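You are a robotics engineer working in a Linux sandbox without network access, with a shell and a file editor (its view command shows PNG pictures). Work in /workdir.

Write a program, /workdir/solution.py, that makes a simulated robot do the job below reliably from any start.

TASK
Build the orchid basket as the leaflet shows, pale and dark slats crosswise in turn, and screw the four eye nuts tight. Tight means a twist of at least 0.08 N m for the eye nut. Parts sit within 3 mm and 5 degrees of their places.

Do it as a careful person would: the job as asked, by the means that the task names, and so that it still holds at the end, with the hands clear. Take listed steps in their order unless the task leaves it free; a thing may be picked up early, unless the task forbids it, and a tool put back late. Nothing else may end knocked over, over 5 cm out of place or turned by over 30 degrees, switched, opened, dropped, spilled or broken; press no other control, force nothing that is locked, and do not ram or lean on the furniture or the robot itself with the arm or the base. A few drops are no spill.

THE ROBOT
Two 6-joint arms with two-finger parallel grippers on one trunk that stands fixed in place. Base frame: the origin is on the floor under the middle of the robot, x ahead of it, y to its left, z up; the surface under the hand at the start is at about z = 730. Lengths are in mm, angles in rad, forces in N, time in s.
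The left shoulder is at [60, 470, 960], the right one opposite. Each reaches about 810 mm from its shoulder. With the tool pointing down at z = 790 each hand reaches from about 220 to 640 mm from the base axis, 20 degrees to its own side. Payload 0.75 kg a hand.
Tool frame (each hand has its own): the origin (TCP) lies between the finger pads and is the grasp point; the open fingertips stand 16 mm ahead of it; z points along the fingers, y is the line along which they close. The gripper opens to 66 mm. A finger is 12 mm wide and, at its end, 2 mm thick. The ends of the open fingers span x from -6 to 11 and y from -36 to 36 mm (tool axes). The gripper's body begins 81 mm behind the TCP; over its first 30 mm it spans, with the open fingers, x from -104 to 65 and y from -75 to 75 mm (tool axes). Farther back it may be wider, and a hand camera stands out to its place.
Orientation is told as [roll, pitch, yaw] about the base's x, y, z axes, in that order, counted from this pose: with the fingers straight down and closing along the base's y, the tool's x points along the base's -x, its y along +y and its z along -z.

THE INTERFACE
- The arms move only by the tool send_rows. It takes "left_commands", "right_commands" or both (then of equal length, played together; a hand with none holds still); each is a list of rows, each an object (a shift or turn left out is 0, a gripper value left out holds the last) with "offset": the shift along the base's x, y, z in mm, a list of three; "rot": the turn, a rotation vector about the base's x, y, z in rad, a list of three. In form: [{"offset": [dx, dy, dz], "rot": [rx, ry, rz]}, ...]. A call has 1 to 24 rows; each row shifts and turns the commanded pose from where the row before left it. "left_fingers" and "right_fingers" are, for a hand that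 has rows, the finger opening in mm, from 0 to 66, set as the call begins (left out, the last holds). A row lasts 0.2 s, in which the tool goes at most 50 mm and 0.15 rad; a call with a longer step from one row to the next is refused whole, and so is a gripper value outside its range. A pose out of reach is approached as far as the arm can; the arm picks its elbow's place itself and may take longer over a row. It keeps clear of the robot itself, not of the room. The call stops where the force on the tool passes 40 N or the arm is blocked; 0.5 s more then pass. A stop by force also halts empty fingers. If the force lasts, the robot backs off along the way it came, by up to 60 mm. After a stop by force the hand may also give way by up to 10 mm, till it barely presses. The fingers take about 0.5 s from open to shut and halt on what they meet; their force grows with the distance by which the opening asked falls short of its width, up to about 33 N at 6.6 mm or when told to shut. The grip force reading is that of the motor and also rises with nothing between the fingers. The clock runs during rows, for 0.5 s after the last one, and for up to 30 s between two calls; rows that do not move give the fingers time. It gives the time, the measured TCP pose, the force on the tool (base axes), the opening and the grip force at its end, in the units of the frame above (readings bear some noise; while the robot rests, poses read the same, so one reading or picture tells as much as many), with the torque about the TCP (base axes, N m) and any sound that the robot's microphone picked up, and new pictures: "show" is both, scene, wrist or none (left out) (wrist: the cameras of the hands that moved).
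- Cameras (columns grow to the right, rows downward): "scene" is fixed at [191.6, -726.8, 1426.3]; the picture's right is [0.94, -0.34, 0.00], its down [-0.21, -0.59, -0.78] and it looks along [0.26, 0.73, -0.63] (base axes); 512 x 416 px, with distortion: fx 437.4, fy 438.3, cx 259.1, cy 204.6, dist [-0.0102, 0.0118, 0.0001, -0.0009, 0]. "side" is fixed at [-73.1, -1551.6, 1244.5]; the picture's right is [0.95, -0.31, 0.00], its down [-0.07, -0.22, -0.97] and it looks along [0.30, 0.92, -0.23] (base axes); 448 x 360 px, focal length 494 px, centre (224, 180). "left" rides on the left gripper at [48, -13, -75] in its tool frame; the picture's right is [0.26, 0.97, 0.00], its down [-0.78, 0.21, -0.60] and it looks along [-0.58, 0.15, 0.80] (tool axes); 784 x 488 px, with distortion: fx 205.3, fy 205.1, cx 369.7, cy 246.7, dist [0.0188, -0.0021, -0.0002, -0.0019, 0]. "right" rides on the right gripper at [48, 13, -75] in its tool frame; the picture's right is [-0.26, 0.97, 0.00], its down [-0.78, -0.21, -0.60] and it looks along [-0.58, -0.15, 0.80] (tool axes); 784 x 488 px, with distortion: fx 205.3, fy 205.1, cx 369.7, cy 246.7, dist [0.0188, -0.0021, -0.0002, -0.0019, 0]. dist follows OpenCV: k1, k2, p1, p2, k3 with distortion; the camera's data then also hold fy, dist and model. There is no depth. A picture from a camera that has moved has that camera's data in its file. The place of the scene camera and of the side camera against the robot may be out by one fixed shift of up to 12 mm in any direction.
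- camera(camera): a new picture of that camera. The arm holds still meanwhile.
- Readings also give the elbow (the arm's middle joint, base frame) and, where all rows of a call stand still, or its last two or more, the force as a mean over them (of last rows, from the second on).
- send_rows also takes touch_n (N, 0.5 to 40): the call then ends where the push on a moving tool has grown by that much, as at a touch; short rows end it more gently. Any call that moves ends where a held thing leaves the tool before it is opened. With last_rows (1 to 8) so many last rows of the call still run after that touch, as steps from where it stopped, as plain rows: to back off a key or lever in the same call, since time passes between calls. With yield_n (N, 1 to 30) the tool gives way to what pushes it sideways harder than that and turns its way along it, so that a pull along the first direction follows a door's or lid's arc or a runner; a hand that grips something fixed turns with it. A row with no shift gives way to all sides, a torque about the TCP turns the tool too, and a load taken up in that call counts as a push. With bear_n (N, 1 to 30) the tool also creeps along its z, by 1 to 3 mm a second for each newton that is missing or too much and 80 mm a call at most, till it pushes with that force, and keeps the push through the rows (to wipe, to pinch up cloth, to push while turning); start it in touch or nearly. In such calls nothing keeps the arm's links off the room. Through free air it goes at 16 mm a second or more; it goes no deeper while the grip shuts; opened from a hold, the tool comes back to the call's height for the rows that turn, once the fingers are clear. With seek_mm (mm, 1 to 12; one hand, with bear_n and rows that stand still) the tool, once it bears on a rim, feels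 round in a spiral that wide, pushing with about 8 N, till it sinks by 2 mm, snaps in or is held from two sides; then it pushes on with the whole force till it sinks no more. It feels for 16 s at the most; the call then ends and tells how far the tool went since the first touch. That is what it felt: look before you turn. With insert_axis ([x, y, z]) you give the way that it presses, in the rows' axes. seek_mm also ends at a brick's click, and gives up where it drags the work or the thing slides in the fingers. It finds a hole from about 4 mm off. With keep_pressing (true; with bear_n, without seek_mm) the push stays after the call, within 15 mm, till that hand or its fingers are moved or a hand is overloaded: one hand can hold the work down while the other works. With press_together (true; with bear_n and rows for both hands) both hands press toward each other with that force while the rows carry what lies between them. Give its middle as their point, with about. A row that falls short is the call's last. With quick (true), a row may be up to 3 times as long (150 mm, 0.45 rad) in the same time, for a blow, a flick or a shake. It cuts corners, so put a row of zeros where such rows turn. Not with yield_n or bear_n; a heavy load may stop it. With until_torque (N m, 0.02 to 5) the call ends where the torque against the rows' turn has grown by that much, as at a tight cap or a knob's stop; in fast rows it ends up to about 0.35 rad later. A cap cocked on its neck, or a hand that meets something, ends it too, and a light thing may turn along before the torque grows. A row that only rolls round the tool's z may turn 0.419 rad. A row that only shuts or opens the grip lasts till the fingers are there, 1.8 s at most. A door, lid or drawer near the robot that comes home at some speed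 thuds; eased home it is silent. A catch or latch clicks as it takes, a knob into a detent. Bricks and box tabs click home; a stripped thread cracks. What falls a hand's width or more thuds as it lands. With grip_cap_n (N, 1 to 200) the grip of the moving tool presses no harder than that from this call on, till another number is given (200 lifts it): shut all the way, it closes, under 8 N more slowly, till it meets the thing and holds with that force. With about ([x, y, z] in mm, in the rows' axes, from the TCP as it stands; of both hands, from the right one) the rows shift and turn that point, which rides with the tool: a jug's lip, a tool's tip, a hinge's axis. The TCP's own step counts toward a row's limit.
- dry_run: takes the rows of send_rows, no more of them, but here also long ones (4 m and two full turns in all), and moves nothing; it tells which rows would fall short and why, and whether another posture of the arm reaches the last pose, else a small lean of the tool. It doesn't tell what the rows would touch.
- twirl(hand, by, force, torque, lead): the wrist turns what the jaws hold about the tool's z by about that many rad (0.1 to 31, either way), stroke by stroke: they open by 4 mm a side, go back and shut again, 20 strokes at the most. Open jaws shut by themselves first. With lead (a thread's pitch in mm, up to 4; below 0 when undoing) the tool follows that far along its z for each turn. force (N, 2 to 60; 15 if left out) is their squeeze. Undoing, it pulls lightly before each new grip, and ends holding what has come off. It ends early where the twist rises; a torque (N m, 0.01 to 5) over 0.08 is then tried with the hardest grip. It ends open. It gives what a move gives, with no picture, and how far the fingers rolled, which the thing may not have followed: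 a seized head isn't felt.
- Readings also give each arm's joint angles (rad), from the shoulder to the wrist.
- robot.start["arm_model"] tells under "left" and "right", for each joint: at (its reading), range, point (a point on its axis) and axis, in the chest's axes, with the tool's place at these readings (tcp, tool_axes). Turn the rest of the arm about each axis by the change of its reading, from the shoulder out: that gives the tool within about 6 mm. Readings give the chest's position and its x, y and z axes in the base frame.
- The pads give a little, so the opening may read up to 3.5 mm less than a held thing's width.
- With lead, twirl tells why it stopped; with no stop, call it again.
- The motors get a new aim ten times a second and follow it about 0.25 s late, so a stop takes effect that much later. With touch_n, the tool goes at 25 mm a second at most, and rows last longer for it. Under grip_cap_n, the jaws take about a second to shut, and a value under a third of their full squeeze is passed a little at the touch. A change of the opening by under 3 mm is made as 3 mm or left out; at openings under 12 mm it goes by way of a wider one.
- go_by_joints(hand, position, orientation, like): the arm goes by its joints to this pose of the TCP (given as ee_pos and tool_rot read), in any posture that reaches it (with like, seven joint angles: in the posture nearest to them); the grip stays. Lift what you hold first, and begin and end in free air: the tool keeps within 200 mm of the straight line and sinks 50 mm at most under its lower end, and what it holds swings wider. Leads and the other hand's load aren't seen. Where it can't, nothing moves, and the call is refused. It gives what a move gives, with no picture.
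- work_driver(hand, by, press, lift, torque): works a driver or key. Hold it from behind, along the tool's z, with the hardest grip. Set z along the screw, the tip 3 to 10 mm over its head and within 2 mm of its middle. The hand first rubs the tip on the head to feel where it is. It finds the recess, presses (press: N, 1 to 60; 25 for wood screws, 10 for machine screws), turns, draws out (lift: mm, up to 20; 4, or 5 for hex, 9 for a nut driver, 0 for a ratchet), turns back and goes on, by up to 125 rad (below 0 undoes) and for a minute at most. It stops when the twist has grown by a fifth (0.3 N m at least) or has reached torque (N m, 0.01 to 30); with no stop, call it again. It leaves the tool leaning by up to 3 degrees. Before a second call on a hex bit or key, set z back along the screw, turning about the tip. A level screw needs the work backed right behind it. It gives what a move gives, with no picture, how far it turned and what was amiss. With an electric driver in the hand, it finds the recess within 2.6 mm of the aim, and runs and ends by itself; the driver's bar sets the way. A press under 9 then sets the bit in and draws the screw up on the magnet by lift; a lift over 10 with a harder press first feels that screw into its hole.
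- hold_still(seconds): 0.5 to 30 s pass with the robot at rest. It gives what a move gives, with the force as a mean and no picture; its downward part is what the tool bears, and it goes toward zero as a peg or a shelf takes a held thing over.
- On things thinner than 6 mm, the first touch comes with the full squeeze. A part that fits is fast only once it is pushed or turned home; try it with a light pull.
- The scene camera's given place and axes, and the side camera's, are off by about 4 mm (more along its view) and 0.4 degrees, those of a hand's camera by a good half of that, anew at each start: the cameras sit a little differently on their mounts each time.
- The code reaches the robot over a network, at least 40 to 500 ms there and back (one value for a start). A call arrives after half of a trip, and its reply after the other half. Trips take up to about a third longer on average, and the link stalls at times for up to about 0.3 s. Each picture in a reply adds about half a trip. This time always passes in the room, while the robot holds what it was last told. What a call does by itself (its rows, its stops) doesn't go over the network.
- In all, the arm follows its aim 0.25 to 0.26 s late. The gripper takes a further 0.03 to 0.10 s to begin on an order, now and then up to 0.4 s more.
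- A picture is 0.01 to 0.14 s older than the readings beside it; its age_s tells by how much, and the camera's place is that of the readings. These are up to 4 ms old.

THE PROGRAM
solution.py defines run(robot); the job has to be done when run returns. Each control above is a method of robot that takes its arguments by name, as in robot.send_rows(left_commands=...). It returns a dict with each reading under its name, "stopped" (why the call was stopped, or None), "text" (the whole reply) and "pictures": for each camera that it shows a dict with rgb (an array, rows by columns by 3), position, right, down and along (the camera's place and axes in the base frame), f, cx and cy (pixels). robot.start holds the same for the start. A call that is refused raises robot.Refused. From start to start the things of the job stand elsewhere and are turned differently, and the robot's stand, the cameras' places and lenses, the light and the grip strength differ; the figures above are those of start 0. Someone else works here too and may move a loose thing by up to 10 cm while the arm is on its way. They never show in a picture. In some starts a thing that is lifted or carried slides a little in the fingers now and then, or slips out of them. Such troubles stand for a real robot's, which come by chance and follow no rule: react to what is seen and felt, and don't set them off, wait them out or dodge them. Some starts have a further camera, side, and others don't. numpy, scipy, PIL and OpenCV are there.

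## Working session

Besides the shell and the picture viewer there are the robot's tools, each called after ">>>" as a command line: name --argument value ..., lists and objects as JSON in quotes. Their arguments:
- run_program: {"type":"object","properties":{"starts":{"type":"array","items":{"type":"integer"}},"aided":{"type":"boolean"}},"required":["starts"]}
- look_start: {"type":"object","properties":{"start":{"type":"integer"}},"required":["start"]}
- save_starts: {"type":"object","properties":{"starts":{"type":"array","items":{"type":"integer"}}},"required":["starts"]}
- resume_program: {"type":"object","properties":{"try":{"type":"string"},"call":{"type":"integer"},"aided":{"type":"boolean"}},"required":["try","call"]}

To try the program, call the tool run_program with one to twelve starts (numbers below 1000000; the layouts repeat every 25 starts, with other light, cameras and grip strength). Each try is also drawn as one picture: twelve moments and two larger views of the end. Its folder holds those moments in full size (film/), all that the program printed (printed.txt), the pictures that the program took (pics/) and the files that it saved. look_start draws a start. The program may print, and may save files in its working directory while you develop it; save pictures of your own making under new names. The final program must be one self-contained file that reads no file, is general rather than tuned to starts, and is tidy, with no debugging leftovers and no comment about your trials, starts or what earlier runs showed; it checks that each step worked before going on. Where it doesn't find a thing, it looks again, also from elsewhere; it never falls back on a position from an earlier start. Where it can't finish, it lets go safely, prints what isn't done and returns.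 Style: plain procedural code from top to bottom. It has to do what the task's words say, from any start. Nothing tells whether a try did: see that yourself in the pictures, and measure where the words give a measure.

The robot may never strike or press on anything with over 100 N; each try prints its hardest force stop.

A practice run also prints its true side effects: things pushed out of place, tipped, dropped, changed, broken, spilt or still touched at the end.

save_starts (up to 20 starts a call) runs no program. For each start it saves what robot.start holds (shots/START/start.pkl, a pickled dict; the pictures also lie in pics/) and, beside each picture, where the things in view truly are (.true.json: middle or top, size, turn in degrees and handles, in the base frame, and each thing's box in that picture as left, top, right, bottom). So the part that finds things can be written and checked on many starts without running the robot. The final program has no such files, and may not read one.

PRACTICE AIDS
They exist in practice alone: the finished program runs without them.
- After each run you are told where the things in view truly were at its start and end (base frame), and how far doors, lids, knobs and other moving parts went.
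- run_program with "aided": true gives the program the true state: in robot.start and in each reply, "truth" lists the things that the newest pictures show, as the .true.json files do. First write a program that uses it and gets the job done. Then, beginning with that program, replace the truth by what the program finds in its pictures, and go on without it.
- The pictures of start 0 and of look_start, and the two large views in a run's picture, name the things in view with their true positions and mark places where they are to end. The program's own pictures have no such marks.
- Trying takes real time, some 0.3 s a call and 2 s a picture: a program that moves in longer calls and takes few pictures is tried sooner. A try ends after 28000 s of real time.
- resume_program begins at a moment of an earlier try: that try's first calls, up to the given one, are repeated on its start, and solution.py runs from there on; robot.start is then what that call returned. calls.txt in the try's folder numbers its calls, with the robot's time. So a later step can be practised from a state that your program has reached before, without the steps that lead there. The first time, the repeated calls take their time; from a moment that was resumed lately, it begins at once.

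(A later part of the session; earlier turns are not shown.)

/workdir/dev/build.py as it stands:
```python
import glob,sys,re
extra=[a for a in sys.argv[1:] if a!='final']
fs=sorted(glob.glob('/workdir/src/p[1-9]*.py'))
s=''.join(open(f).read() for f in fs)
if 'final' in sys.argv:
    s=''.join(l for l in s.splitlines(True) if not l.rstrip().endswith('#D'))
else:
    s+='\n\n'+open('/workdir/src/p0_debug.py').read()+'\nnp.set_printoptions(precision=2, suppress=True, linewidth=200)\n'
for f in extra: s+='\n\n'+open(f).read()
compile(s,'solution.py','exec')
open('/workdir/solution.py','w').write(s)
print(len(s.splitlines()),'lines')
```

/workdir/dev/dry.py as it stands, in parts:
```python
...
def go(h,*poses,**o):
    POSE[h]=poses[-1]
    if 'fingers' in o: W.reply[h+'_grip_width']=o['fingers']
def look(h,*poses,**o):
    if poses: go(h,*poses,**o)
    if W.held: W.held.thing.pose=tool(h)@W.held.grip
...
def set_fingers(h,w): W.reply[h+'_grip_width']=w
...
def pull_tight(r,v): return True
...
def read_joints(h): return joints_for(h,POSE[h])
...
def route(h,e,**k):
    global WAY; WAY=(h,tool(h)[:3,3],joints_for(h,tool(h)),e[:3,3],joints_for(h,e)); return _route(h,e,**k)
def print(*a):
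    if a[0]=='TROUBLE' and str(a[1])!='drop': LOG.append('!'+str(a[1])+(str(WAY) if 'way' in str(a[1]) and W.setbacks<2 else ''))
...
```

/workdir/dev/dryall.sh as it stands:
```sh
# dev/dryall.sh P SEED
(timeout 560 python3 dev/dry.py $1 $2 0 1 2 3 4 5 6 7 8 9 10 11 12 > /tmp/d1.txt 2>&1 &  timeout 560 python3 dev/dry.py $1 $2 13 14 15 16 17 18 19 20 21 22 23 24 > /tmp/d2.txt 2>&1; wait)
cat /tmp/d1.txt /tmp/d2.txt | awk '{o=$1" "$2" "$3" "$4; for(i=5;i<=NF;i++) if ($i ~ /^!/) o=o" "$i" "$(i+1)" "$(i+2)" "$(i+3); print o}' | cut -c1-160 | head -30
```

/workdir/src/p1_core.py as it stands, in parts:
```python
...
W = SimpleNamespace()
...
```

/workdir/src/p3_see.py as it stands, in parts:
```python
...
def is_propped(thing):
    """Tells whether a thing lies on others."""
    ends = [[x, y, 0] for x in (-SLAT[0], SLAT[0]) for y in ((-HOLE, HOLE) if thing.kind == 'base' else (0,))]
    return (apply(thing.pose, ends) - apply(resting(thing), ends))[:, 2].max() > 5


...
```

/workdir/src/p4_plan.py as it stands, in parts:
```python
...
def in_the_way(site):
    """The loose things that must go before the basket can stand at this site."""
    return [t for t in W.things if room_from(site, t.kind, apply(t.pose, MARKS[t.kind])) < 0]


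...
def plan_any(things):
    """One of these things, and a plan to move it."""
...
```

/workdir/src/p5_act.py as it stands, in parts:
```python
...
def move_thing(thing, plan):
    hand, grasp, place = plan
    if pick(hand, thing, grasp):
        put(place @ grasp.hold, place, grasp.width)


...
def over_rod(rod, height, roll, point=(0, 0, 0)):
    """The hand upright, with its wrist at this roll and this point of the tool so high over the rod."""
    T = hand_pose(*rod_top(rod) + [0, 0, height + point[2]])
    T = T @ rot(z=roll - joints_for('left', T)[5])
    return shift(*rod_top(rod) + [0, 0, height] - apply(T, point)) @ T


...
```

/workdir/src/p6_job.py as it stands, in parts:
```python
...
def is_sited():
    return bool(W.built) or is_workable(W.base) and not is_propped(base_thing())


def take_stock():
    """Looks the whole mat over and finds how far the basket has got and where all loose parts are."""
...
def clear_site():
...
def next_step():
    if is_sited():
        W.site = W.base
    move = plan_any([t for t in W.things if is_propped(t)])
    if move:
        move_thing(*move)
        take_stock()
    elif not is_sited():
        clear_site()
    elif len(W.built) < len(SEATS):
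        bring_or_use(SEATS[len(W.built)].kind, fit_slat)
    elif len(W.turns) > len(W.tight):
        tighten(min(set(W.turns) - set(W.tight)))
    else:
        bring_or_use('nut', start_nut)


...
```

```bash
cd /workdir; for n in 13 14 17 23 24; do grep -h "^$n FAIL" /tmp/d2.txt | sed 's/!no part of the kind needed can be taken/!NP/g' | tail -c 330; echo; done; python3 -c "
import cv2,numpy as np
a=[cv2.imread('/tmp/dry_7_%d.png'%k) for k in (13,14,17,23,24)]
print(a[0].shape)
a.append(a[0]*0)
cv2.imwrite('/tmp/b.png',np.vstack([np.hstack(a[i:i+2]) for i in (0,2,4)]))"
```

```text
* Lp* Lp* Ld* Ld* Lp DROPs(468,353) Rp Lp* Rp DROPs(520,-197) Rp DROP(455,-99) Rp Lp* Ld* Ld* Lp-0.3 DROP(434,-64) Lp-0.6 Lp* Rp Lp* Ld-0.6 DROP(461,-12) Ld-0.6 Ld* Rd Ld* Lp Lp Lp* Rp Lp DROPs(395,-10) Lp Lp* Ln Ln-0.7 Ln** Ln Ln-0.7 Ln DROP(491,232) Rn Ln+0.8 Ln** Rn Ln+0.8 Ln** !NP !NP !NP !NP !NP !NP !NP !NP !NP !NP !NP !NP

14 FAIL 46 25s Lp Lp Ld Ln Ld Lb Lp DROPs(322,194) Lp* Lp* Lp* Lp* Ld* Ld* Lp-0.3 Lp* Rp Lp* Ld* Ld* Rp DROP(476,-178) Rp Lp* Rp Lp* Ld-0.6 Ld* Rd Ld DROP(329,-66) Ld* Rp Lp* !NP !NP !NP !NP !NP !NP !NP !NP !NP !NP !NP !NP

17 FAIL 51 31s Lp Ld Ld Ld Rn+0.6 Rn+0.6 DROP(331,148) Rn+0.6 Lb Lp DROP(316,244) Lp* Lp* Lp* Lp* Ld* Ld* Rp Lp* Rp Lp* Ld* Ld* Rp Lp* Rp Lp* Ld-0.3 Ld* Rd Ld* Rp DROPs(448,-310) !NP !NP !NP Rp Lp Lp* !NP !NP !NP !NP !NP !NP !NP !NP !NP !NP !NP !NP

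23 FAIL 37 20s Lp Lp Lp Ld Lb Lp* Lp* Lp* Lp* Ld* Ld* Lp* Rp Lp* Ld DROPs(460,359) Ld* Ld-0.6 Ld* Rp Lp* Rp Lp* Rd Ld* !NP !NP !NP !NP !NP !NP !NP !NP !NP !NP !NP !NP

ay([-0.65,  0.13,  1.93,  0.02,  1.13, -0.61]), array([328.28, 211.9 , 807.62]), array([-0.91,  0.57,  1.7 ,  0.31,  1.33,  2.11])) Lp !there is no clear way Lp !there is no clear way Lp !there is no clear way !NP !NP Lp !there is no clear way Lp !there is no clear way Lp !there is no clear way Lp !there is no clear way !NP !NP

(360, 672, 3)
```

View /tmp/b.png

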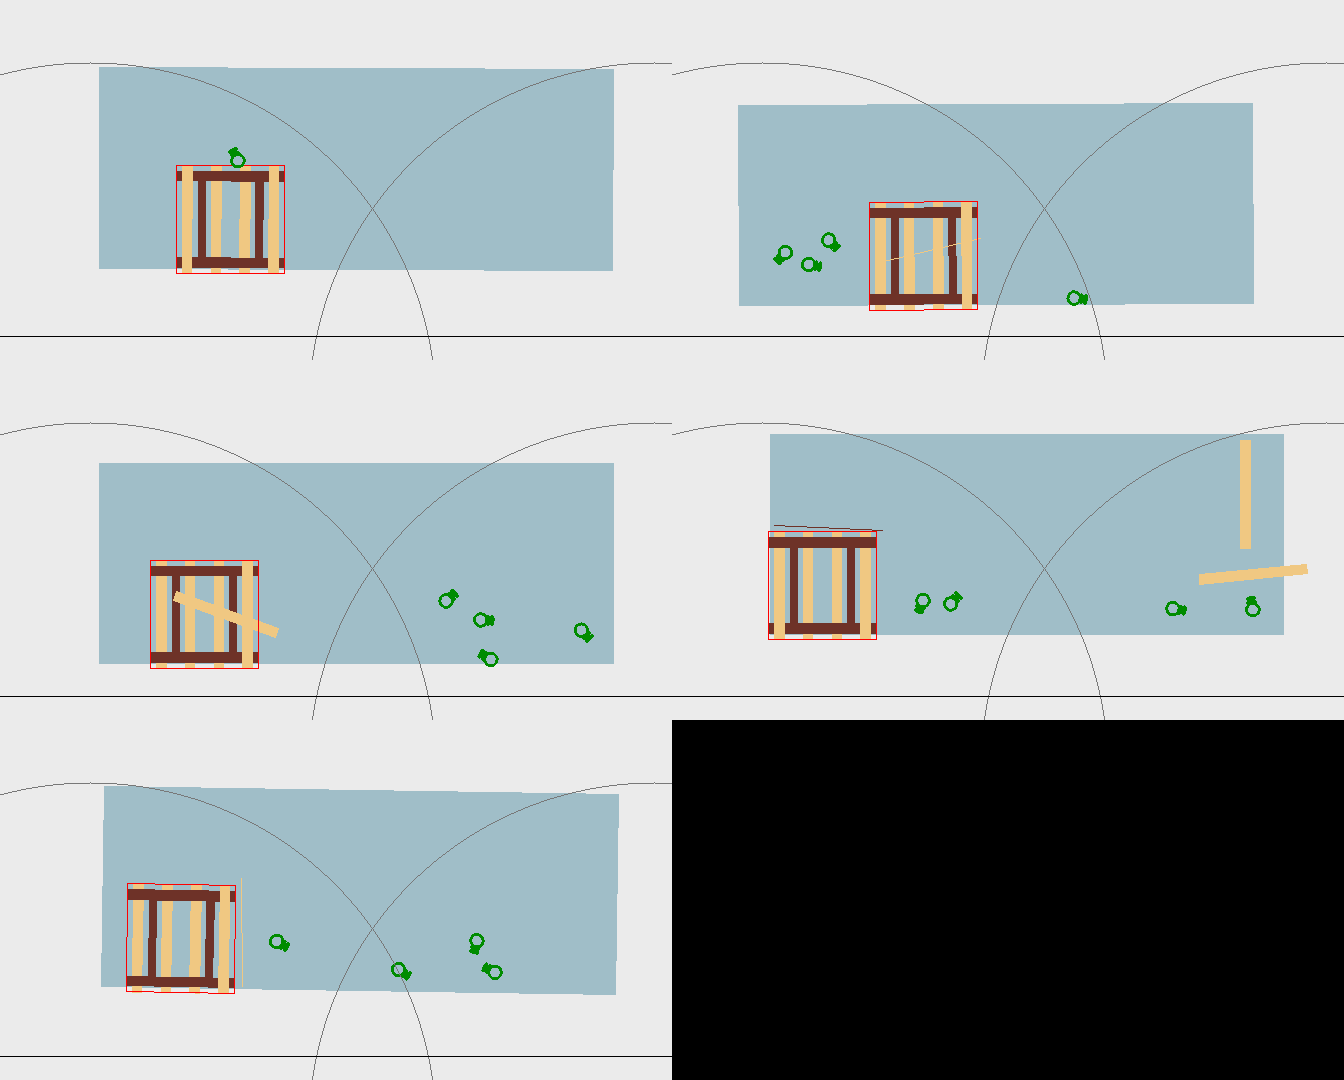

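```bash
cd /workdir; python3 - <<'E'
def sub(f,a,b,n=1):
    s=open(f).read(); assert s.count(a)==n,(f,a,s.count(a)); open(f,'w').write(s.replace(a,b))
j='src/p6_job.py'
sub(j,"""    move = plan_any([t for t in W.things if is_propped(t)])
    if move:
        move_thing(*move)
        take_stock()
    elif not is_sited():
        clear_site()
""","""    freeing = plan_any([t for t in W.things if is_propped(t)])
    clearing = not freeing and is_sited() and plan_any(in_the_way(W.base))
    if freeing:
        move_thing(*freeing)
        take_stock()
    elif clearing:
        move_thing(*clearing)
    elif not is_sited():
        clear_site()
""")
E
bash dev/dryall.sh 0.1 7 | grep -v OK
cat > dev/recheck.py <<'E'
_clear_hands = clear_hands
def clear_hands():
    try:
        for rod in list(W.tight):
            print('== recheck', rod)
            view = look('left', *route('left', over_rod(rod, 67, -1.5)), fingers=40)
            pull_tight(rod, view)
            set_fingers('left', 40)
            go('left', over_rod(rod, 67, read_joints('left')[5]), speed=20)
    except Trouble as e:
        print('recheck trouble', e)
    return _clear_hands()
E
python3 dev/build.py dev/recheck.py; cp -r src dev/old/src_030
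```

```text
23 FAIL 37 39s !no part of the !no part of the !no part of the !no part of the !no part of the !no part of the !no part of the !no part of the !no part of the !
1886 lines
```

>>> run_program --starts '[64,65,66,67,68,69,70,71,72,73,74,75]'

```text
start 64: the program ran to its end; ended at 2623 s after 1523 calls; force stops 0; side effects: none; picture: runs/030_start64/film.png
truly, at the start (base frame, mm): basket base middle [440.0, 80.0, 798.0], turned -90.0 degrees; pale slat middle [414.0, 213.0, 746.0], turned -178.0 degrees; pale slat middle [470.0, -153.0, 746.0], turned 0.0 degrees; pale slat middle [470.0, 401.0, 746.0], turned 0.0 degrees; pale slat middle [307.0, 80.0, 746.0], turned -90.0 degrees; dark slat middle [470.0, -65.0, 746.0], turned 0.0 degrees; dark slat middle [470.0, 357.0, 746.0], turned 0.0 degrees; pale slat middle [470.0, -109.0, 746.0], turned 0.0 degrees; pale slat middle [470.0, 445.0, 746.0], turned 0.0 degrees; dark slat middle [263.0, 80.0, 746.0], turned -90.0 degrees; dark slat middle [470.0, 313.0, 746.0], turned 0.0 degrees; pale slat middle [470.0, -241.0, 746.0], turned 0.0 degrees; pale slat middle [470.0, 489.0, 746.0], turned 0.0 degrees; dark slat middle [496.0, 262.0, 746.0], turned 176.0 degrees; dark slat middle [470.0, -329.0, 746.0], turned 0.0 degrees; pale slat middle [470.0, -197.0, 746.0], turned 0.0 degrees
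truly, at the end (base frame, mm): basket base middle [306.0, 196.0, 798.0], turned -114.0 degrees; pale slat middle [277.0, 130.0, 760.0], turned -24.0 degrees; pale slat middle [336.0, 262.0, 816.0], turned -24.0 degrees; pale slat middle [296.0, 174.0, 760.0], turned -24.0 degrees; pale slat middle [315.0, 218.0, 760.0], turned -24.0 degrees; dark slat middle [372.0, 167.0, 802.0], turned -114.0 degrees; dark slat middle [240.0, 225.0, 802.0], turned -114.0 degrees; pale slat middle [277.0, 130.0, 788.0], turned -24.0 degrees; pale slat middle [335.0, 262.0, 760.0], turned -24.0 degrees; dark slat middle [241.0, 225.0, 830.0], turned -114.0 degrees; dark slat middle [372.0, 167.0, 774.0], turned -114.0 degrees; pale slat middle [334.0, 262.0, 844.0], turned -24.0 degrees; pale slat middle [335.0, 262.0, 788.0], turned -24.0 degrees; dark slat middle [240.0, 226.0, 774.0], turned 66.0 degrees; dark slat middle [373.0, 167.0, 830.0], turned -114.0 degrees; pale slat middle [278.0, 131.0, 816.0], turned -24.0 degrees
Done: the basket is built and its four eye nuts are tight.

start 65: the program ran to its end; ended at 4134 s after 2004 calls; force stops 0; side effects: none; picture: runs/030_start65/film.png
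truly, at the start (base frame, mm): basket base middle [543.0, 93.0, 798.0], turned 92.0 degrees; pale slat middle [570.0, 225.0, 746.0], turned 0.0 degrees; pale slat middle [570.0, -153.0, 746.0], turned 0.0 degrees; pale slat middle [481.0, 401.0, 746.0], turned 171.0 degrees; pale slat middle [422.0, 64.0, 746.0], turned -85.0 degrees; dark slat middle [608.0, -109.0, 746.0], turned 6.0 degrees; dark slat middle [570.0, 357.0, 746.0], turned 0.0 degrees; pale slat middle [385.0, -254.0, 746.0], turned 122.0 degrees; pale slat middle [570.0, 445.0, 746.0], turned 0.0 degrees; dark slat middle [348.0, 205.0, 746.0], turned 113.0 degrees; dark slat middle [570.0, 313.0, 746.0], turned 0.0 degrees; pale slat middle [570.0, -241.0, 746.0], turned 0.0 degrees; pale slat middle [570.0, 489.0, 746.0], turned 0.0 degrees; dark slat middle [570.0, 269.0, 746.0], turned 0.0 degrees; dark slat middle [570.0, -329.0, 746.0], turned 0.0 degrees; pale slat middle [570.0, -197.0, 746.0], turned 0.0 degrees
truly, at the end (base frame, mm): basket base middle [415.0, 408.0, 798.0], turned 66.0 degrees; pale slat middle [405.0, 387.0, 760.0], turned -23.0 degrees; pale slat middle [444.0, 475.0, 816.0], turned -23.0 degrees; pale slat middle [444.0, 475.0, 760.0], turned 157.0 degrees; pale slat middle [424.0, 431.0, 760.0], turned -23.0 degrees; dark slat middle [349.0, 438.0, 830.0], turned -114.0 degrees; dark slat middle [481.0, 380.0, 802.0], turned -114.0 degrees; pale slat middle [387.0, 343.0, 844.0], turned 157.0 degrees; pale slat middle [386.0, 343.0, 760.0], turned -23.0 degrees; dark slat middle [349.0, 438.0, 774.0], turned 66.0 degrees; dark slat middle [349.0, 438.0, 802.0], turned -113.0 degrees; pale slat middle [444.0, 474.0, 844.0], turned -23.0 degrees; pale slat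 middle [443.0, 475.0, 788.0], turned -23.0 degrees; dark slat middle [481.0, 380.0, 774.0], turned -114.0 degrees; dark slat middle [481.0, 380.0, 830.0], turned -114.0 degrees; pale slat middle [386.0, 343.0, 816.0], turned -23.0 degrees
Done: the basket is built and its four eye nuts are tight.

start 66: the program ran to its end; ended at 3948 s after 1236 calls; force stops 0; side effects: none; picture: runs/030_start66/film.png
truly, at the start (base frame, mm): basket base middle [490.0, 130.0, 798.0], turned -90.0 degrees; pale slat middle [411.0, 286.0, 746.0], turned 0.0 degrees; pale slat middle [520.0, -103.0, 746.0], turned 0.0 degrees; pale slat middle [520.0, 451.0, 746.0], turned 0.0 degrees; pale slat middle [357.0, 130.0, 746.0], turned -90.0 degrees; dark slat middle [520.0, -15.0, 746.0], turned 0.0 degrees; dark slat middle [520.0, 407.0, 746.0], turned 0.0 degrees; pale slat middle [346.0, -247.0, 746.0], turned 67.0 degrees; pale slat middle [520.0, 495.0, 746.0], turned 0.0 degrees; dark slat middle [313.0, 130.0, 746.0], turned -90.0 degrees; dark slat middle [520.0, 363.0, 746.0], turned 0.0 degrees; pale slat middle [520.0, -191.0, 746.0], turned 0.0 degrees; pale slat middle [520.0, 539.0, 746.0], turned 0.0 degrees; dark slat middle [520.0, 319.0, 746.0], turned 0.0 degrees; dark slat middle [520.0, -279.0, 746.0], turned 0.0 degrees; pale slat middle [520.0, -147.0, 746.0], turned 0.0 degrees
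truly, at the end (base frame, mm): basket base middle [369.0, 203.0, 798.0], turned -89.0 degrees; pale slat middle [369.0, 180.0, 760.0], turned 1.0 degrees; pale slat middle [388.0, 96.0, 747.0], turned 1.0 degrees; pale slat middle [367.0, 275.0, 760.0], turned 1.0 degrees; pale slat middle [368.0, 227.0, 760.0], turned -179.0 degrees; dark slat middle [441.0, 204.0, 830.0], turned -89.0 degrees; dark slat middle [297.0, 202.0, 802.0], turned -89.0 degrees; pale slat middle [368.0, 275.0, 844.0], turned -179.0 degrees; pale slat middle [369.0, 131.0, 760.0], turned 1.0 degrees; dark slat middle [441.0, 204.0, 802.0], turned -89.0 degrees; dark slat middle [440.0, 205.0, 774.0], turned -89.0 degrees; pale slat middle [368.0, 275.0, 816.0], turned 1.0 degrees; pale slat middle [368.0, 275.0, 788.0], turned 1.0 degrees; dark slat middle [296.0, 202.0, 774.0], turned -89.0 degrees; dark slat middle [297.0, 202.0, 830.0], turned -89.0 degrees; pale slat middle [370.0, 131.0, 788.0], turned 1.0 degrees
Not done: 1 slats are not in place and 4 eye nuts are not tight, as there is no clear way.

start 67: the program ran to its end; ended at 1627 s after 823 calls; force stops 14, the hardest at 50 N; side effects: basket slat is still touched; basket nut is still touched; picture: runs/030_start67/film.png
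truly, at the start (base frame, mm): basket base middle [440.0, 30.0, 798.0], turned -90.0 degrees; pale slat middle [470.0, 175.0, 746.0], turned 0.0 degrees; pale slat middle [470.0, -203.0, 746.0], turned 0.0 degrees; pale slat middle [470.0, 351.0, 746.0], turned 0.0 degrees; pale slat middle [314.0, -44.0, 746.0], turned 78.0 degrees; dark slat middle [470.0, -115.0, 746.0], turned 0.0 degrees; dark slat middle [470.0, 307.0, 746.0], turned 0.0 degrees; pale slat middle [470.0, -159.0, 746.0], turned 0.0 degrees; pale slat middle [470.0, 395.0, 746.0], turned 0.0 degrees; dark slat middle [263.0, 30.0, 746.0], turned -90.0 degrees; dark slat middle [470.0, 263.0, 746.0], turned 0.0 degrees; pale slat middle [470.0, -291.0, 746.0], turned 0.0 degrees; pale slat middle [470.0, 439.0, 746.0], turned 0.0 degrees; dark slat middle [470.0, 219.0, 746.0], turned 0.0 degrees; dark slat middle [470.0, -379.0, 746.0], turned 0.0 degrees; pale slat middle [470.0, -247.0, 746.0], turned 0.0 degrees
truly, at the end (base frame, mm): basket base middle [345.0, 64.0, 799.0], turned -143.0 degrees; pale slat middle [325.0, 50.0, 760.0], turned 127.0 degrees; pale slat middle [403.0, 107.0, 816.0], turned -53.0 degrees; pale slat middle [403.0, 107.0, 760.0], turned -53.0 degrees; pale slat middle [364.0, 79.0, 760.0], turned 127.0 degrees; dark slat middle [302.0, 121.0, 830.0], turned -143.0 degrees; dark slat middle [388.0, 6.0, 802.0], turned -143.0 degrees; pale slat middle [287.0, 21.0, 788.0], turned -53.0 degrees; pale slat middle [287.0, 21.0, 760.0], turned -53.0 degrees; dark slat middle [302.0, 122.0, 774.0], turned -143.0 degrees; dark slat middle [302.0, 122.0, 802.0], turned -143.0 degrees; pale slat middle [402.0, 107.0, 844.0], turned -53.0 degrees; pale slat middle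 [403.0, 107.0, 788.0], turned -53.0 degrees; dark slat middle [388.0, 6.0, 774.0], turned -143.0 degrees; dark slat middle [388.0, 6.0, 830.0], turned -143.0 degrees; pale slat middle [287.0, 20.0, 816.0], turned -53.0 degrees
Not done: the hands could not be parked.
Not done: 0 slats are not in place and 4 eye nuts are not tight, as a move was stopped.

start 68: the program ran to its end; ended at 1760 s after 1007 calls; force stops 13, the hardest at 71 N; side effects: none; picture: runs/030_start68/film.png
truly, at the start (base frame, mm): basket base middle [440.0, 80.0, 798.0], turned -90.0 degrees; pale slat middle [470.0, 225.0, 746.0], turned 0.0 degrees; pale slat middle [470.0, -153.0, 746.0], turned 0.0 degrees; pale slat middle [470.0, 401.0, 746.0], turned 0.0 degrees; pale slat middle [307.0, 80.0, 746.0], turned -90.0 degrees; dark slat middle [470.0, -65.0, 746.0], turned 0.0 degrees; dark slat middle [470.0, 357.0, 746.0], turned 0.0 degrees; pale slat middle [470.0, -109.0, 746.0], turned 0.0 degrees; pale slat middle [470.0, 445.0, 746.0], turned 0.0 degrees; dark slat middle [263.0, 80.0, 746.0], turned -90.0 degrees; dark slat middle [470.0, 313.0, 746.0], turned 0.0 degrees; pale slat middle [470.0, -241.0, 746.0], turned 0.0 degrees; pale slat middle [470.0, 489.0, 746.0], turned 0.0 degrees; dark slat middle [470.0, 269.0, 746.0], turned 0.0 degrees; dark slat middle [470.0, -329.0, 746.0], turned 0.0 degrees; pale slat middle [470.0, -197.0, 746.0], turned 0.0 degrees
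truly, at the end (base frame, mm): basket base middle [345.0, 415.0, 798.0], turned -116.0 degrees; pale slat middle [314.0, 350.0, 760.0], turned -26.0 degrees; pale slat middle [376.0, 480.0, 816.0], turned -26.0 degrees; pale slat middle [334.0, 394.0, 760.0], turned -25.0 degrees; pale slat middle [355.0, 436.0, 760.0], turned -26.0 degrees; dark slat middle [280.0, 446.0, 830.0], turned -116.0 degrees; dark slat middle [410.0, 384.0, 802.0], turned -116.0 degrees; pale slat middle [314.0, 350.0, 788.0], turned -26.0 degrees; pale slat middle [376.0, 479.0, 760.0], turned -26.0 degrees; dark slat middle [280.0, 447.0, 774.0], turned -116.0 degrees; dark slat middle [279.0, 446.0, 802.0], turned -116.0 degrees; pale slat middle [375.0, 480.0, 844.0], turned -26.0 degrees; pale slat middle [376.0, 480.0, 788.0], turned -26.0 degrees; dark slat middle [409.0, 384.0, 774.0], turned -116.0 degrees; dark slat middle [410.0, 384.0, 830.0], turned -116.0 degrees; pale slat middle [314.0, 350.0, 816.0], turned -26.0 degrees
Not done: the hands could not be parked.
Not done: 0 slats are not in place and 3 eye nuts are not tight, as a move was stopped.

start 69: the program ran to its end; ended at 3079 s after 1430 calls; force stops 0; side effects: none; picture: runs/030_start69/film.png
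truly, at the start (base frame, mm): basket base middle [490.0, 30.0, 798.0], turned -90.0 degrees; pale slat middle [454.0, 152.0, 746.0], turned -7.0 degrees; pale slat middle [520.0, -203.0, 746.0], turned 0.0 degrees; pale slat middle [520.0, 351.0, 746.0], turned 0.0 degrees; pale slat middle [357.0, 30.0, 746.0], turned -90.0 degrees; dark slat middle [520.0, -115.0, 746.0], turned 0.0 degrees; dark slat middle [520.0, 307.0, 746.0], turned 0.0 degrees; pale slat middle [520.0, -159.0, 746.0], turned 0.0 degrees; pale slat middle [520.0, 395.0, 746.0], turned 0.0 degrees; dark slat middle [313.0, 30.0, 746.0], turned -90.0 degrees; dark slat middle [520.0, 263.0, 746.0], turned 0.0 degrees; pale slat middle [520.0, -291.0, 746.0], turned 0.0 degrees; pale slat middle [520.0, 439.0, 746.0], turned 0.0 degrees; dark slat middle [520.0, 219.0, 746.0], turned 0.0 degrees; dark slat middle [520.0, -379.0, 746.0], turned 0.0 degrees; pale slat middle [520.0, -247.0, 746.0], turned 0.0 degrees
truly, at the end (base frame, mm): basket base middle [361.0, 218.0, 798.0], turned -110.0 degrees; pale slat middle [336.0, 150.0, 760.0], turned -19.0 degrees; pale slat middle [386.0, 286.0, 816.0], turned -19.0 degrees; pale slat middle [353.0, 196.0, 760.0], turned -19.0 degrees; pale slat middle [369.0, 241.0, 760.0], turned -20.0 degrees; dark slat middle [293.0, 242.0, 830.0], turned -110.0 degrees; dark slat middle [429.0, 194.0, 802.0], turned -110.0 degrees; pale slat middle [337.0, 151.0, 788.0], turned -20.0 degrees; pale slat middle [385.0, 286.0, 760.0], turned -20.0 degrees; dark slat middle [293.0, 243.0, 774.0], turned -110.0 degrees; dark slat middle [293.0, 242.0, 802.0], turned -110.0 degrees; pale slat middle [386.0, 285.0, 844.0], turned -20.0 degrees; pale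 slat middle [385.0, 286.0, 788.0], turned -19.0 degrees; dark slat middle [429.0, 194.0, 774.0], turned -110.0 degrees; dark slat middle [429.0, 194.0, 830.0], turned -110.0 degrees; pale slat middle [337.0, 151.0, 816.0], turned -19.0 degrees
Not done: 0 slats are not in place and 2 eye nuts are not tight, as a nut is not on its rod.

start 70: the program ran to its end; ended at 5191 s after 2129 calls; force stops 1, the hardest at 40 N; side effects: basket slat is still touched; picture: runs/030_start70/film.png
truly, at the start (base frame, mm): basket base middle [490.0, 30.0, 798.0], turned -90.0 degrees; pale slat middle [520.0, 175.0, 746.0], turned 0.0 degrees; pale slat middle [493.0, -203.0, 746.0], turned -177.0 degrees; pale slat middle [520.0, 351.0, 746.0], turned 0.0 degrees; pale slat middle [357.0, 30.0, 746.0], turned -90.0 degrees; dark slat middle [443.0, -87.0, 746.0], turned -178.0 degrees; dark slat middle [520.0, 307.0, 746.0], turned 0.0 degrees; pale slat middle [520.0, -159.0, 746.0], turned 0.0 degrees; pale slat middle [520.0, 395.0, 746.0], turned 0.0 degrees; dark slat middle [313.0, 30.0, 746.0], turned -90.0 degrees; dark slat middle [520.0, 263.0, 746.0], turned 0.0 degrees; pale slat middle [520.0, -291.0, 746.0], turned 0.0 degrees; pale slat middle [520.0, 439.0, 746.0], turned 0.0 degrees; dark slat middle [609.0, 59.0, 746.0], turned -91.0 degrees; dark slat middle [520.0, -379.0, 746.0], turned 0.0 degrees; pale slat middle [520.0, -247.0, 746.0], turned 0.0 degrees
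truly, at the end (base frame, mm): basket base middle [278.0, 292.0, 797.0], turned -97.0 degrees; pale slat middle [289.0, 364.0, 788.0], turned 173.0 degrees; pale slat middle [286.0, 364.0, 815.0], turned 173.0 degrees; pale slat middle [280.0, 269.0, 758.0], turned -7.0 degrees; pale slat middle [286.0, 316.0, 759.0], turned -7.0 degrees; dark slat middle [204.0, 302.0, 818.0], turned 83.0 degrees; dark slat middle [208.0, 301.0, 791.0], turned -97.0 degrees; pale slat middle [270.0, 221.0, 785.0], turned -7.0 degrees; pale slat middle [293.0, 364.0, 760.0], turned -7.0 degrees; dark slat middle [211.0, 301.0, 763.0], turned -97.0 degrees; dark slat middle [353.0, 283.0, 782.0], turned -97.0 degrees; pale slat middle [281.0, 364.0, 843.0], turned -7.0 degrees; pale slat middle [275.0, 221.0, 758.0], turned -7.0 degrees; dark slat middle [349.0, 283.0, 810.0], turned -97.0 degrees; dark slat middle [345.0, 284.0, 838.0], turned -97.0 degrees; pale slat middle [267.0, 222.0, 813.0], turned -7.0 degrees
Not done: 0 slats are not in place and 1 eye nuts are not tight, as the base is not to be seen.

start 71: the program ran to its end; ended at 2332 s after 1491 calls; force stops 0; side effects: none; picture: runs/030_start71/film.png
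truly, at the start (base frame, mm): basket base middle [540.0, 30.0, 798.0], turned -90.0 degrees; pale slat middle [525.0, 175.0, 746.0], turned 5.0 degrees; pale slat middle [570.0, -203.0, 746.0], turned 0.0 degrees; pale slat middle [570.0, 351.0, 746.0], turned 0.0 degrees; pale slat middle [407.0, 30.0, 746.0], turned -90.0 degrees; dark slat middle [570.0, -115.0, 746.0], turned 0.0 degrees; dark slat middle [570.0, 307.0, 746.0], turned 0.0 degrees; pale slat middle [570.0, -159.0, 746.0], turned 0.0 degrees; pale slat middle [570.0, 395.0, 746.0], turned 0.0 degrees; dark slat middle [354.0, 183.0, 746.0], turned -89.0 degrees; dark slat middle [597.0, 257.0, 746.0], turned 5.0 degrees; pale slat middle [570.0, -291.0, 746.0], turned 0.0 degrees; pale slat middle [570.0, 439.0, 746.0], turned 0.0 degrees; dark slat middle [570.0, 219.0, 746.0], turned 0.0 degrees; dark slat middle [570.0, -379.0, 746.0], turned 0.0 degrees; pale slat middle [570.0, -247.0, 746.0], turned 0.0 degrees
truly, at the end (base frame, mm): basket base middle [412.0, 378.0, 798.0], turned -114.0 degrees; pale slat middle [402.0, 356.0, 760.0], turned -24.0 degrees; pale slat middle [442.0, 443.0, 816.0], turned -24.0 degrees; pale slat middle [441.0, 444.0, 760.0], turned -24.0 degrees; pale slat middle [422.0, 400.0, 760.0], turned -24.0 degrees; dark slat middle [347.0, 407.0, 830.0], turned -114.0 degrees; dark slat middle [477.0, 349.0, 802.0], turned -114.0 degrees; pale slat middle [382.0, 312.0, 788.0], turned -24.0 degrees; pale slat middle [383.0, 312.0, 760.0], turned -24.0 degrees; dark slat middle [346.0, 408.0, 774.0], turned -114.0 degrees; dark slat middle [477.0, 348.0, 774.0], turned -114.0 degrees; pale slat middle [442.0, 443.0, 844.0], turned -24.0 degrees; pale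 slat middle [442.0, 443.0, 788.0], turned -24.0 degrees; dark slat middle [346.0, 407.0, 802.0], turned -114.0 degrees; dark slat middle [478.0, 348.0, 830.0], turned -114.0 degrees; pale slat middle [382.0, 312.0, 816.0], turned -24.0 degrees
Done: the basket is built and its four eye nuts are tight.

start 72: the program ran to its end; ended at 2181 s after 906 calls; force stops 0; side effects: basket slat on the floor; picture: runs/030_start72/film.png
truly, at the start (base frame, mm): basket base middle [540.0, 80.0, 798.0], turned -90.0 degrees; pale slat middle [570.0, 225.0, 746.0], turned 0.0 degrees; pale slat middle [570.0, -153.0, 746.0], turned 0.0 degrees; pale slat middle [570.0, 401.0, 746.0], turned 0.0 degrees; pale slat middle [407.0, 80.0, 746.0], turned -90.0 degrees; dark slat middle [462.0, -60.0, 746.0], turned 10.0 degrees; dark slat middle [570.0, 357.0, 746.0], turned 0.0 degrees; pale slat middle [570.0, -109.0, 746.0], turned 0.0 degrees; pale slat middle [570.0, 445.0, 746.0], turned 0.0 degrees; dark slat middle [363.0, 80.0, 746.0], turned -90.0 degrees; dark slat middle [570.0, 313.0, 746.0], turned 0.0 degrees; pale slat middle [570.0, -241.0, 746.0], turned 0.0 degrees; pale slat middle [570.0, 489.0, 746.0], turned 0.0 degrees; dark slat middle [570.0, 269.0, 746.0], turned 0.0 degrees; dark slat middle [570.0, -329.0, 746.0], turned 0.0 degrees; pale slat middle [570.0, -197.0, 746.0], turned 0.0 degrees
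truly, at the end (base frame, mm): basket base middle [420.0, 419.0, 798.0], turned -90.0 degrees; pale slat middle [419.0, 395.0, 760.0], turned 1.0 degrees; pale slat middle [420.0, 491.0, 816.0], turned 0.0 degrees; pale slat middle [419.0, 491.0, 760.0], turned 0.0 degrees; pale slat middle [420.0, 443.0, 760.0], turned 0.0 degrees; dark slat middle [348.0, 418.0, 830.0], turned -90.0 degrees; dark slat middle [492.0, 419.0, 802.0], turned -90.0 degrees; pale slat middle [420.0, 347.0, 788.0], turned 0.0 degrees; pale slat middle [420.0, 347.0, 760.0], turned 0.0 degrees; dark slat middle [347.0, 419.0, 774.0], turned -90.0 degrees; dark slat middle [348.0, 418.0, 802.0], turned 90.0 degrees; pale slat middle [420.0, 346.0, 816.0], turned 0.0 degrees; pale slat middle [420.0, 491.0, 788.0], turned 0.0 degrees; dark slat middle [492.0, 419.0, 774.0], turned -90.0 degrees; dark slat middle [492.0, 419.0, 830.0], turned -90.0 degrees; pale slat middle [381.0, 649.0, 7.0], turned 167.0 degrees
Not done: 1 slats are not in place and 4 eye nuts are not tight, as a part is missing.

start 73: the program ran to its end; ended at 2475 s after 1540 calls; force stops 0; side effects: none; picture: runs/030_start73/film.png
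truly, at the start (base frame, mm): basket base middle [490.0, 30.0, 798.0], turned -90.0 degrees; pale slat middle [520.0, 175.0, 746.0], turned 0.0 degrees; pale slat middle [520.0, -203.0, 746.0], turned 0.0 degrees; pale slat middle [520.0, 351.0, 746.0], turned 0.0 degrees; pale slat middle [384.0, -18.0, 746.0], turned -86.0 degrees; dark slat middle [520.0, -115.0, 746.0], turned 0.0 degrees; dark slat middle [520.0, 307.0, 746.0], turned 0.0 degrees; pale slat middle [520.0, -159.0, 746.0], turned 0.0 degrees; pale slat middle [545.0, 391.0, 746.0], turned 7.0 degrees; dark slat middle [313.0, 30.0, 746.0], turned -90.0 degrees; dark slat middle [520.0, 263.0, 746.0], turned 0.0 degrees; pale slat middle [520.0, -291.0, 746.0], turned 0.0 degrees; pale slat middle [478.0, 439.0, 746.0], turned 1.0 degrees; dark slat middle [520.0, 219.0, 746.0], turned 0.0 degrees; dark slat middle [520.0, -379.0, 746.0], turned 0.0 degrees; pale slat middle [387.0, -348.0, 746.0], turned 96.0 degrees
truly, at the end (base frame, mm): basket base middle [371.0, 364.0, 798.0], turned -100.0 degrees; pale slat middle [366.0, 340.0, 760.0], turned -10.0 degrees; pale slat middle [384.0, 435.0, 816.0], turned -10.0 degrees; pale slat middle [383.0, 435.0, 760.0], turned -10.0 degrees; pale slat middle [375.0, 388.0, 760.0], turned -9.0 degrees; dark slat middle [300.0, 376.0, 830.0], turned -99.0 degrees; dark slat middle [442.0, 352.0, 802.0], turned -100.0 degrees; pale slat middle [359.0, 293.0, 788.0], turned -9.0 degrees; pale slat middle [359.0, 293.0, 760.0], turned -10.0 degrees; dark slat middle [300.0, 377.0, 774.0], turned -100.0 degrees; dark slat middle [300.0, 376.0, 802.0], turned 80.0 degrees; pale slat middle [359.0, 293.0, 816.0], turned -10.0 degrees; pale slat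 middle [383.0, 435.0, 788.0], turned -10.0 degrees; dark slat middle [442.0, 352.0, 774.0], turned -99.0 degrees; dark slat middle [443.0, 352.0, 830.0], turned -100.0 degrees; pale slat middle [360.0, 294.0, 844.0], turned 171.0 degrees
Done: the basket is built and its four eye nuts are tight.

start 74: the program ran to its end; ended at 2821 s after 1575 calls; force stops 0; side effects: none; picture: runs/030_start74/film.png
truly, at the start (base frame, mm): basket base middle [490.0, 30.0, 798.0], turned -90.0 degrees; pale slat middle [520.0, 175.0, 746.0], turned 0.0 degrees; pale slat middle [520.0, -203.0, 746.0], turned 0.0 degrees; pale slat middle [520.0, 351.0, 746.0], turned 0.0 degrees; pale slat middle [357.0, 30.0, 746.0], turned -90.0 degrees; dark slat middle [467.0, -93.0, 746.0], turned -4.0 degrees; dark slat middle [520.0, 307.0, 746.0], turned 0.0 degrees; pale slat middle [520.0, -159.0, 746.0], turned 0.0 degrees; pale slat middle [520.0, 395.0, 746.0], turned 0.0 degrees; dark slat middle [301.0, 92.0, 746.0], turned -84.0 degrees; dark slat middle [520.0, 263.0, 746.0], turned 0.0 degrees; pale slat middle [520.0, -291.0, 746.0], turned 0.0 degrees; pale slat middle [520.0, 439.0, 746.0], turned 0.0 degrees; dark slat middle [520.0, 219.0, 746.0], turned 0.0 degrees; dark slat middle [520.0, -379.0, 746.0], turned 0.0 degrees; pale slat middle [520.0, -247.0, 746.0], turned 0.0 degrees
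truly, at the end (base frame, mm): basket base middle [325.0, 314.0, 798.0], turned -106.0 degrees; pale slat middle [318.0, 291.0, 760.0], turned -16.0 degrees; pale slat middle [345.0, 384.0, 816.0], turned -16.0 degrees; pale slat middle [344.0, 383.0, 760.0], turned -16.0 degrees; pale slat middle [331.0, 337.0, 760.0], turned -16.0 degrees; dark slat middle [256.0, 334.0, 830.0], turned -106.0 degrees; dark slat middle [395.0, 295.0, 802.0], turned -106.0 degrees; pale slat middle [306.0, 245.0, 788.0], turned -16.0 degrees; pale slat middle [306.0, 245.0, 760.0], turned -16.0 degrees; dark slat middle [256.0, 334.0, 774.0], turned -106.0 degrees; dark slat middle [256.0, 334.0, 802.0], turned -106.0 degrees; pale slat middle [345.0, 384.0, 844.0], turned -16.0 degrees; pale slat middle [345.0, 384.0, 788.0], turned -16.0 degrees; dark slat middle [395.0, 295.0, 774.0], turned 74.0 degrees; dark slat middle [394.0, 294.0, 830.0], turned -105.0 degrees; pale slat middle [306.0, 245.0, 816.0], turned -16.0 degrees
Done: the basket is built and its four eye nuts are tight.

start 75: the program ran to its end; ended at 2263 s after 1519 calls; force stops 0; side effects: none; picture: runs/030_start75/film.png
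truly, at the start (base frame, mm): basket base middle [490.0, 30.0, 798.0], turned -90.0 degrees; pale slat middle [435.0, 176.0, 746.0], turned 179.0 degrees; pale slat middle [391.0, -237.0, 746.0], turned 99.0 degrees; pale slat middle [520.0, 351.0, 746.0], turned 0.0 degrees; pale slat middle [357.0, 30.0, 746.0], turned -90.0 degrees; dark slat middle [520.0, -115.0, 746.0], turned 0.0 degrees; dark slat middle [520.0, 307.0, 746.0], turned 0.0 degrees; pale slat middle [520.0, -159.0, 746.0], turned 0.0 degrees; pale slat middle [520.0, 395.0, 746.0], turned 0.0 degrees; dark slat middle [313.0, 30.0, 746.0], turned -90.0 degrees; dark slat middle [520.0, 263.0, 746.0], turned 0.0 degrees; pale slat middle [520.0, -291.0, 746.0], turned 0.0 degrees; pale slat middle [428.0, 434.0, 746.0], turned -6.0 degrees; dark slat middle [520.0, 219.0, 746.0], turned 0.0 degrees; dark slat middle [520.0, -379.0, 746.0], turned 0.0 degrees; pale slat middle [520.0, -247.0, 746.0], turned 0.0 degrees
truly, at the end (base frame, mm): basket base middle [333.0, 354.0, 798.0], turned -109.0 degrees; pale slat middle [325.0, 332.0, 760.0], turned 161.0 degrees; pale slat middle [357.0, 423.0, 816.0], turned 161.0 degrees; pale slat middle [356.0, 423.0, 760.0], turned -19.0 degrees; pale slat middle [341.0, 377.0, 760.0], turned -19.0 degrees; dark slat middle [266.0, 378.0, 830.0], turned -109.0 degrees; dark slat middle [402.0, 331.0, 802.0], turned -109.0 degrees; pale slat middle [309.0, 287.0, 788.0], turned -19.0 degrees; pale slat middle [310.0, 286.0, 760.0], turned -19.0 degrees; dark slat middle [265.0, 379.0, 774.0], turned -109.0 degrees; dark slat middle [265.0, 378.0, 802.0], turned 71.0 degrees; pale slat middle [357.0, 422.0, 844.0], turned -19.0 degrees; pale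 slat middle [357.0, 422.0, 788.0], turned -19.0 degrees; dark slat middle [401.0, 331.0, 774.0], turned -109.0 degrees; dark slat middle [402.0, 331.0, 830.0], turned -109.0 degrees; pale slat middle [310.0, 287.0, 816.0], turned -19.0 degrees
Done: the basket is built and its four eye nuts are tight.
```

```bash
cd /workdir; for s in 64 65 66 67 68 69 70 71 72 73 74 75; do echo "=== $s"; grep -n -E "TROUBLE|STOP|MISS|SOUND|REPLAN|^== (tighten|start)|^site|recheck trouble" runs/030_start$s/log.txt | sed 's/(the readings are from.*//; s/; the commanded pose.*//' | cut -c1-120 | head -24; done
```

```text
=== 64
61:site [313.2  201.25] 5
73:TROUBLE a part is not where it was 26 
128:site [313.2  201.25] 4
986:== start nut 3
1006:== tighten 3
1200:== start nut 1
1220:== tighten 1
1397:== start nut 2
1416:== tighten 2
1611:== start nut 0
1612:STOP 1242 stopped in row 1 (left hand): the held thing left the tool
1613:TROUBLE a move was stopped 1242 
1699:== start nut 0
1720:== tighten 0
=== 65
61:site [423.32 419.7 ] 5
428:TROUBLE the fingers have missed a part 286 
521:TROUBLE the fingers have missed a part 348 
579:TROUBLE the fingers have missed a part 384 
637:TROUBLE the fingers have missed a part 420 
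1186:== start nut 3
1205:== tighten 3
1365:TROUBLE something has been moved 981 
1409:TROUBLE something has been moved 1009 
1479:== start nut 1
1499:== tighten 1
1716:== start nut 2
1722:TROUBLE a nut has slid in the fingers 1283 
1787:TROUBLE the fingers have missed a part 1335 
1837:TROUBLE the fingers have missed a part 1371 
1887:TROUBLE the fingers have missed a part 1407 
1937:TROUBLE the fingers have missed a part 1443 
2006:== start nut 2
2007:STOP 1494 stopped in row 1 (left hand): the held thing left the tool
2008:TROUBLE a move was stopped 1494 
2058:== start nut 2
2077:== tighten 2
2276:== start nut 0
2282:TROUBLE a nut has slid in the fingers 1728 
=== 66
61:site [364.36 206.92] 3
118:TROUBLE a part is not where it was 54 
173:site [364.36 206.92] 1
473:STOP 292 stopped in row 11 (left hand): the held thing left the tool
474:TROUBLE a move was stopped 292 
555:TROUBLE something has been moved 335 
611:TROUBLE a part is not where it was 362 
667:TROUBLE a part is not where it was 390 
730:STOP 425 stopped in row 5 (left hand): the held thing left the tool
731:TROUBLE a move was stopped 425 
913:TROUBLE something has been moved 540 
966:TROUBLE a part is not where it was 567 
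1019:TROUBLE a part is not where it was 595 
1136:TROUBLE something has been moved 670 
1188:TROUBLE something has been moved 696 
1297:TROUBLE a part is not where it was 765 
1361:TROUBLE something has been moved 802 
1423:TROUBLE there is no clear way 844 
1639:TROUBLE no part of the kind needed can be taken 989 
1682:TROUBLE there is no clear way 1014 
1723:TROUBLE there is no clear way 1036 
1764:TROUBLE there is no clear way 1058 
1805:TROUBLE there is no clear way 1080 
1846:TROUBLE there is no clear way 1102 
=== 67
61:site [319.13 280.73] 6
259:TROUBLE a part is not where it was 162 
927:STOP 635 stopped in row 5 (left hand): the held thing left the tool
928:TROUBLE a move was stopped 635 
1093:== start nut 3
1112:MISS nut
1119:TROUBLE a part is not where it was 780 
1121:STOP 784 stopped in row 4 (left hand): the force on the tool passed its limit at 48 N 
1122:TROUBLE a move was stopped 784 
1124:STOP 787 stopped in row 7 (left hand): the force on the tool passed its limit at 47 N 
1125:TROUBLE a move was stopped 787 
1127:STOP 790 stopped in row 7 (left hand): the force on the tool passed its limit at 50 N 
1128:TROUBLE a move was stopped 790 
1130:STOP 793 stopped in row 8 (left hand): the force on the tool passed its limit at 49 N 
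1131:TROUBLE a move was stopped 793 
1133:STOP 796 stopped in row 7 (left hand): the force on the tool passed its limit at 48 N 
1134:TROUBLE a move was stopped 796 
1136:STOP 799 stopped in row 8 (left hand): the force on the tool passed its limit at 43 N 
1137:TROUBLE a move was stopped 799 
1139:STOP 802 stopped in row 8 (left hand): the force on the tool passed its limit at 47 N 
1140:TROUBLE a move was stopped 802 
1142:STOP 805 stopped in row 8 (left hand): the force on the tool passed its limit at 48 N 
1143:TROUBLE a move was stopped 805 
1145:STOP 808 stopped in row 8 (left hand): the force on the tool passed its limit at 48 N 
=== 68
61:site [319.2  273.46] 6
121:TROUBLE a part is not where it was 58 
176:site [319.2  273.46] 4
211:TROUBLE a part is not where it was 99 
266:site [319.2  273.46] 3
626:MISS 7
1097:== start nut 3
1117:== tighten 3
1283:== start nut 1
1296:MISS nut
1303:TROUBLE a nut has slid in the fingers 903 
1365:== start nut 1
1380:MISS nut
1387:TROUBLE a part is not where it was 964 
1389:STOP 968 stopped in row 18 (left hand): the force on the tool passed its limit at 49 N 
1390:TROUBLE a move was stopped 968 
1392:STOP 971 stopped in row 6 (left hand): the force on the tool passed its limit at 63 N 
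1393:TROUBLE a move was stopped 971 
1395:STOP 974 stopped in row 6 (left hand): the force on the tool passed its limit at 57 N 
1396:TROUBLE a move was stopped 974 
1398:STOP 977 stopped in row 6 (left hand): the force on the tool passed its limit at 49 N 
1399:TROUBLE a move was stopped 977 
1401:STOP 980 stopped in row 6 (left hand): the force on the tool passed its limit at 52 N 
1402:TROUBLE a move was stopped 980 
=== 69
61:site [369. 227.] 4
661:STOP 448 stopped in row 8 (left hand): the held thing left the tool
662:TROUBLE a move was stopped 448 
965:== start nut 3
983:== tighten 3
1175:== start nut 1
1194:== tighten 1
1407:== start nut 2
1427:== tighten 2
1450:TROUBLE a nut is not on its rod 1114 
1487:== tighten 2
1492:TROUBLE a nut is not on its rod 1140 
1529:== tighten 2
1534:TROUBLE a nut is not on its rod 1166 
1571:== tighten 2
1576:TROUBLE a nut is not on its rod 1192 
1613:== tighten 2
1618:TROUBLE a nut is not on its rod 1218 
1655:== tighten 2
1660:TROUBLE a nut is not on its rod 1244 
1697:== tighten 2
1702:TROUBLE a nut is not on its rod 1270 
1739:== tighten 2
1744:TROUBLE a nut is not on its rod 1296 
=== 70
61:site [362.61 284.37] 5
587:STOP 404 stopped in row 5 (left hand): the held thing left the tool
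588:TROUBLE a move was stopped 404 
797:STOP 547 stopped in row 5 (left hand): the held thing left the tool
798:TROUBLE a move was stopped 547 
1026:STOP 703 stopped in row 5 (right hand): the held thing left the tool
1027:TROUBLE a move was stopped 703 
1172:== start nut 3
1187:MISS nut
1209:== tighten 3
1404:== start nut 1
1420:MISS nut
1435:MISS nut
1442:TROUBLE a part is not where it was 1039 
1541:STOP 1122 stopped in row 5 (left hand): the held thing left the tool
1542:TROUBLE a move was stopped 1122 
1611:== start nut 1
1634:== tighten 1
1864:== start nut 2
1879:MISS nut
1880:STOP 1408 stopped in row 5 (left hand): the force on the tool passed its limit at 40 N 
1881:TROUBLE a move was stopped 1408 
1942:== start nut 2
1957:MISS nut
=== 71
61:site [420.46 384.68] 5
932:== start nut 3
953:== tighten 3
1159:== start nut 1
1179:== tighten 1
1381:== start nut 0
1401:== tighten 0
1614:== start nut 2
1633:== tighten 2
=== 72
61:site [419.89 278.68] 5
66:site [419.67 333.68] 6
71:site [419.49 377.68] 6
77:site [419.32 421.68] 6
688:STOP 469 stopped in row 6 (left hand): the held thing left the tool
689:TROUBLE a move was stopped 469 
964:TROUBLE a part is missing 659 
1004:TROUBLE a part is missing 684 
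1042:TROUBLE a part is missing 706 
1080:TROUBLE a part is missing 728 
1118:TROUBLE a part is missing 750 
1156:TROUBLE a part is missing 772 
1194:TROUBLE a part is missing 794 
1232:TROUBLE a part is missing 816 
1270:TROUBLE a part is missing 838 
1308:TROUBLE a part is missing 860 
1346:TROUBLE a part is missing 882 
1384:TROUBLE a part is missing 904 
=== 73
61:site [363.52 370.46] 4
932:== start nut 3
953:== tighten 3
1161:== start nut 1
1179:== tighten 1
1408:== start nut 2
1428:== tighten 2
1638:== start nut 0
1658:== tighten 0
=== 74
61:site [376.15 319.02] 5
272:STOP 167 stopped in row 5 (left hand): the held thing left the tool
273:TROUBLE a move was stopped 167 
1001:== start nut 3
1020:== tighten 3
1217:== start nut 1
1231:MISS nut
1238:TROUBLE a nut has slid in the fingers 907 
1301:== start nut 1
1322:== tighten 1
1523:== start nut 2
1542:== tighten 2
1727:== start nut 0
1747:== tighten 0
=== 75
61:site [370.02 373.97] 5
935:== start nut 3
955:== tighten 3
1175:== start nut 1
1194:== tighten 1
1407:== start nut 2
1426:== tighten 2
1624:== start nut 0
1644:== tighten 0
```

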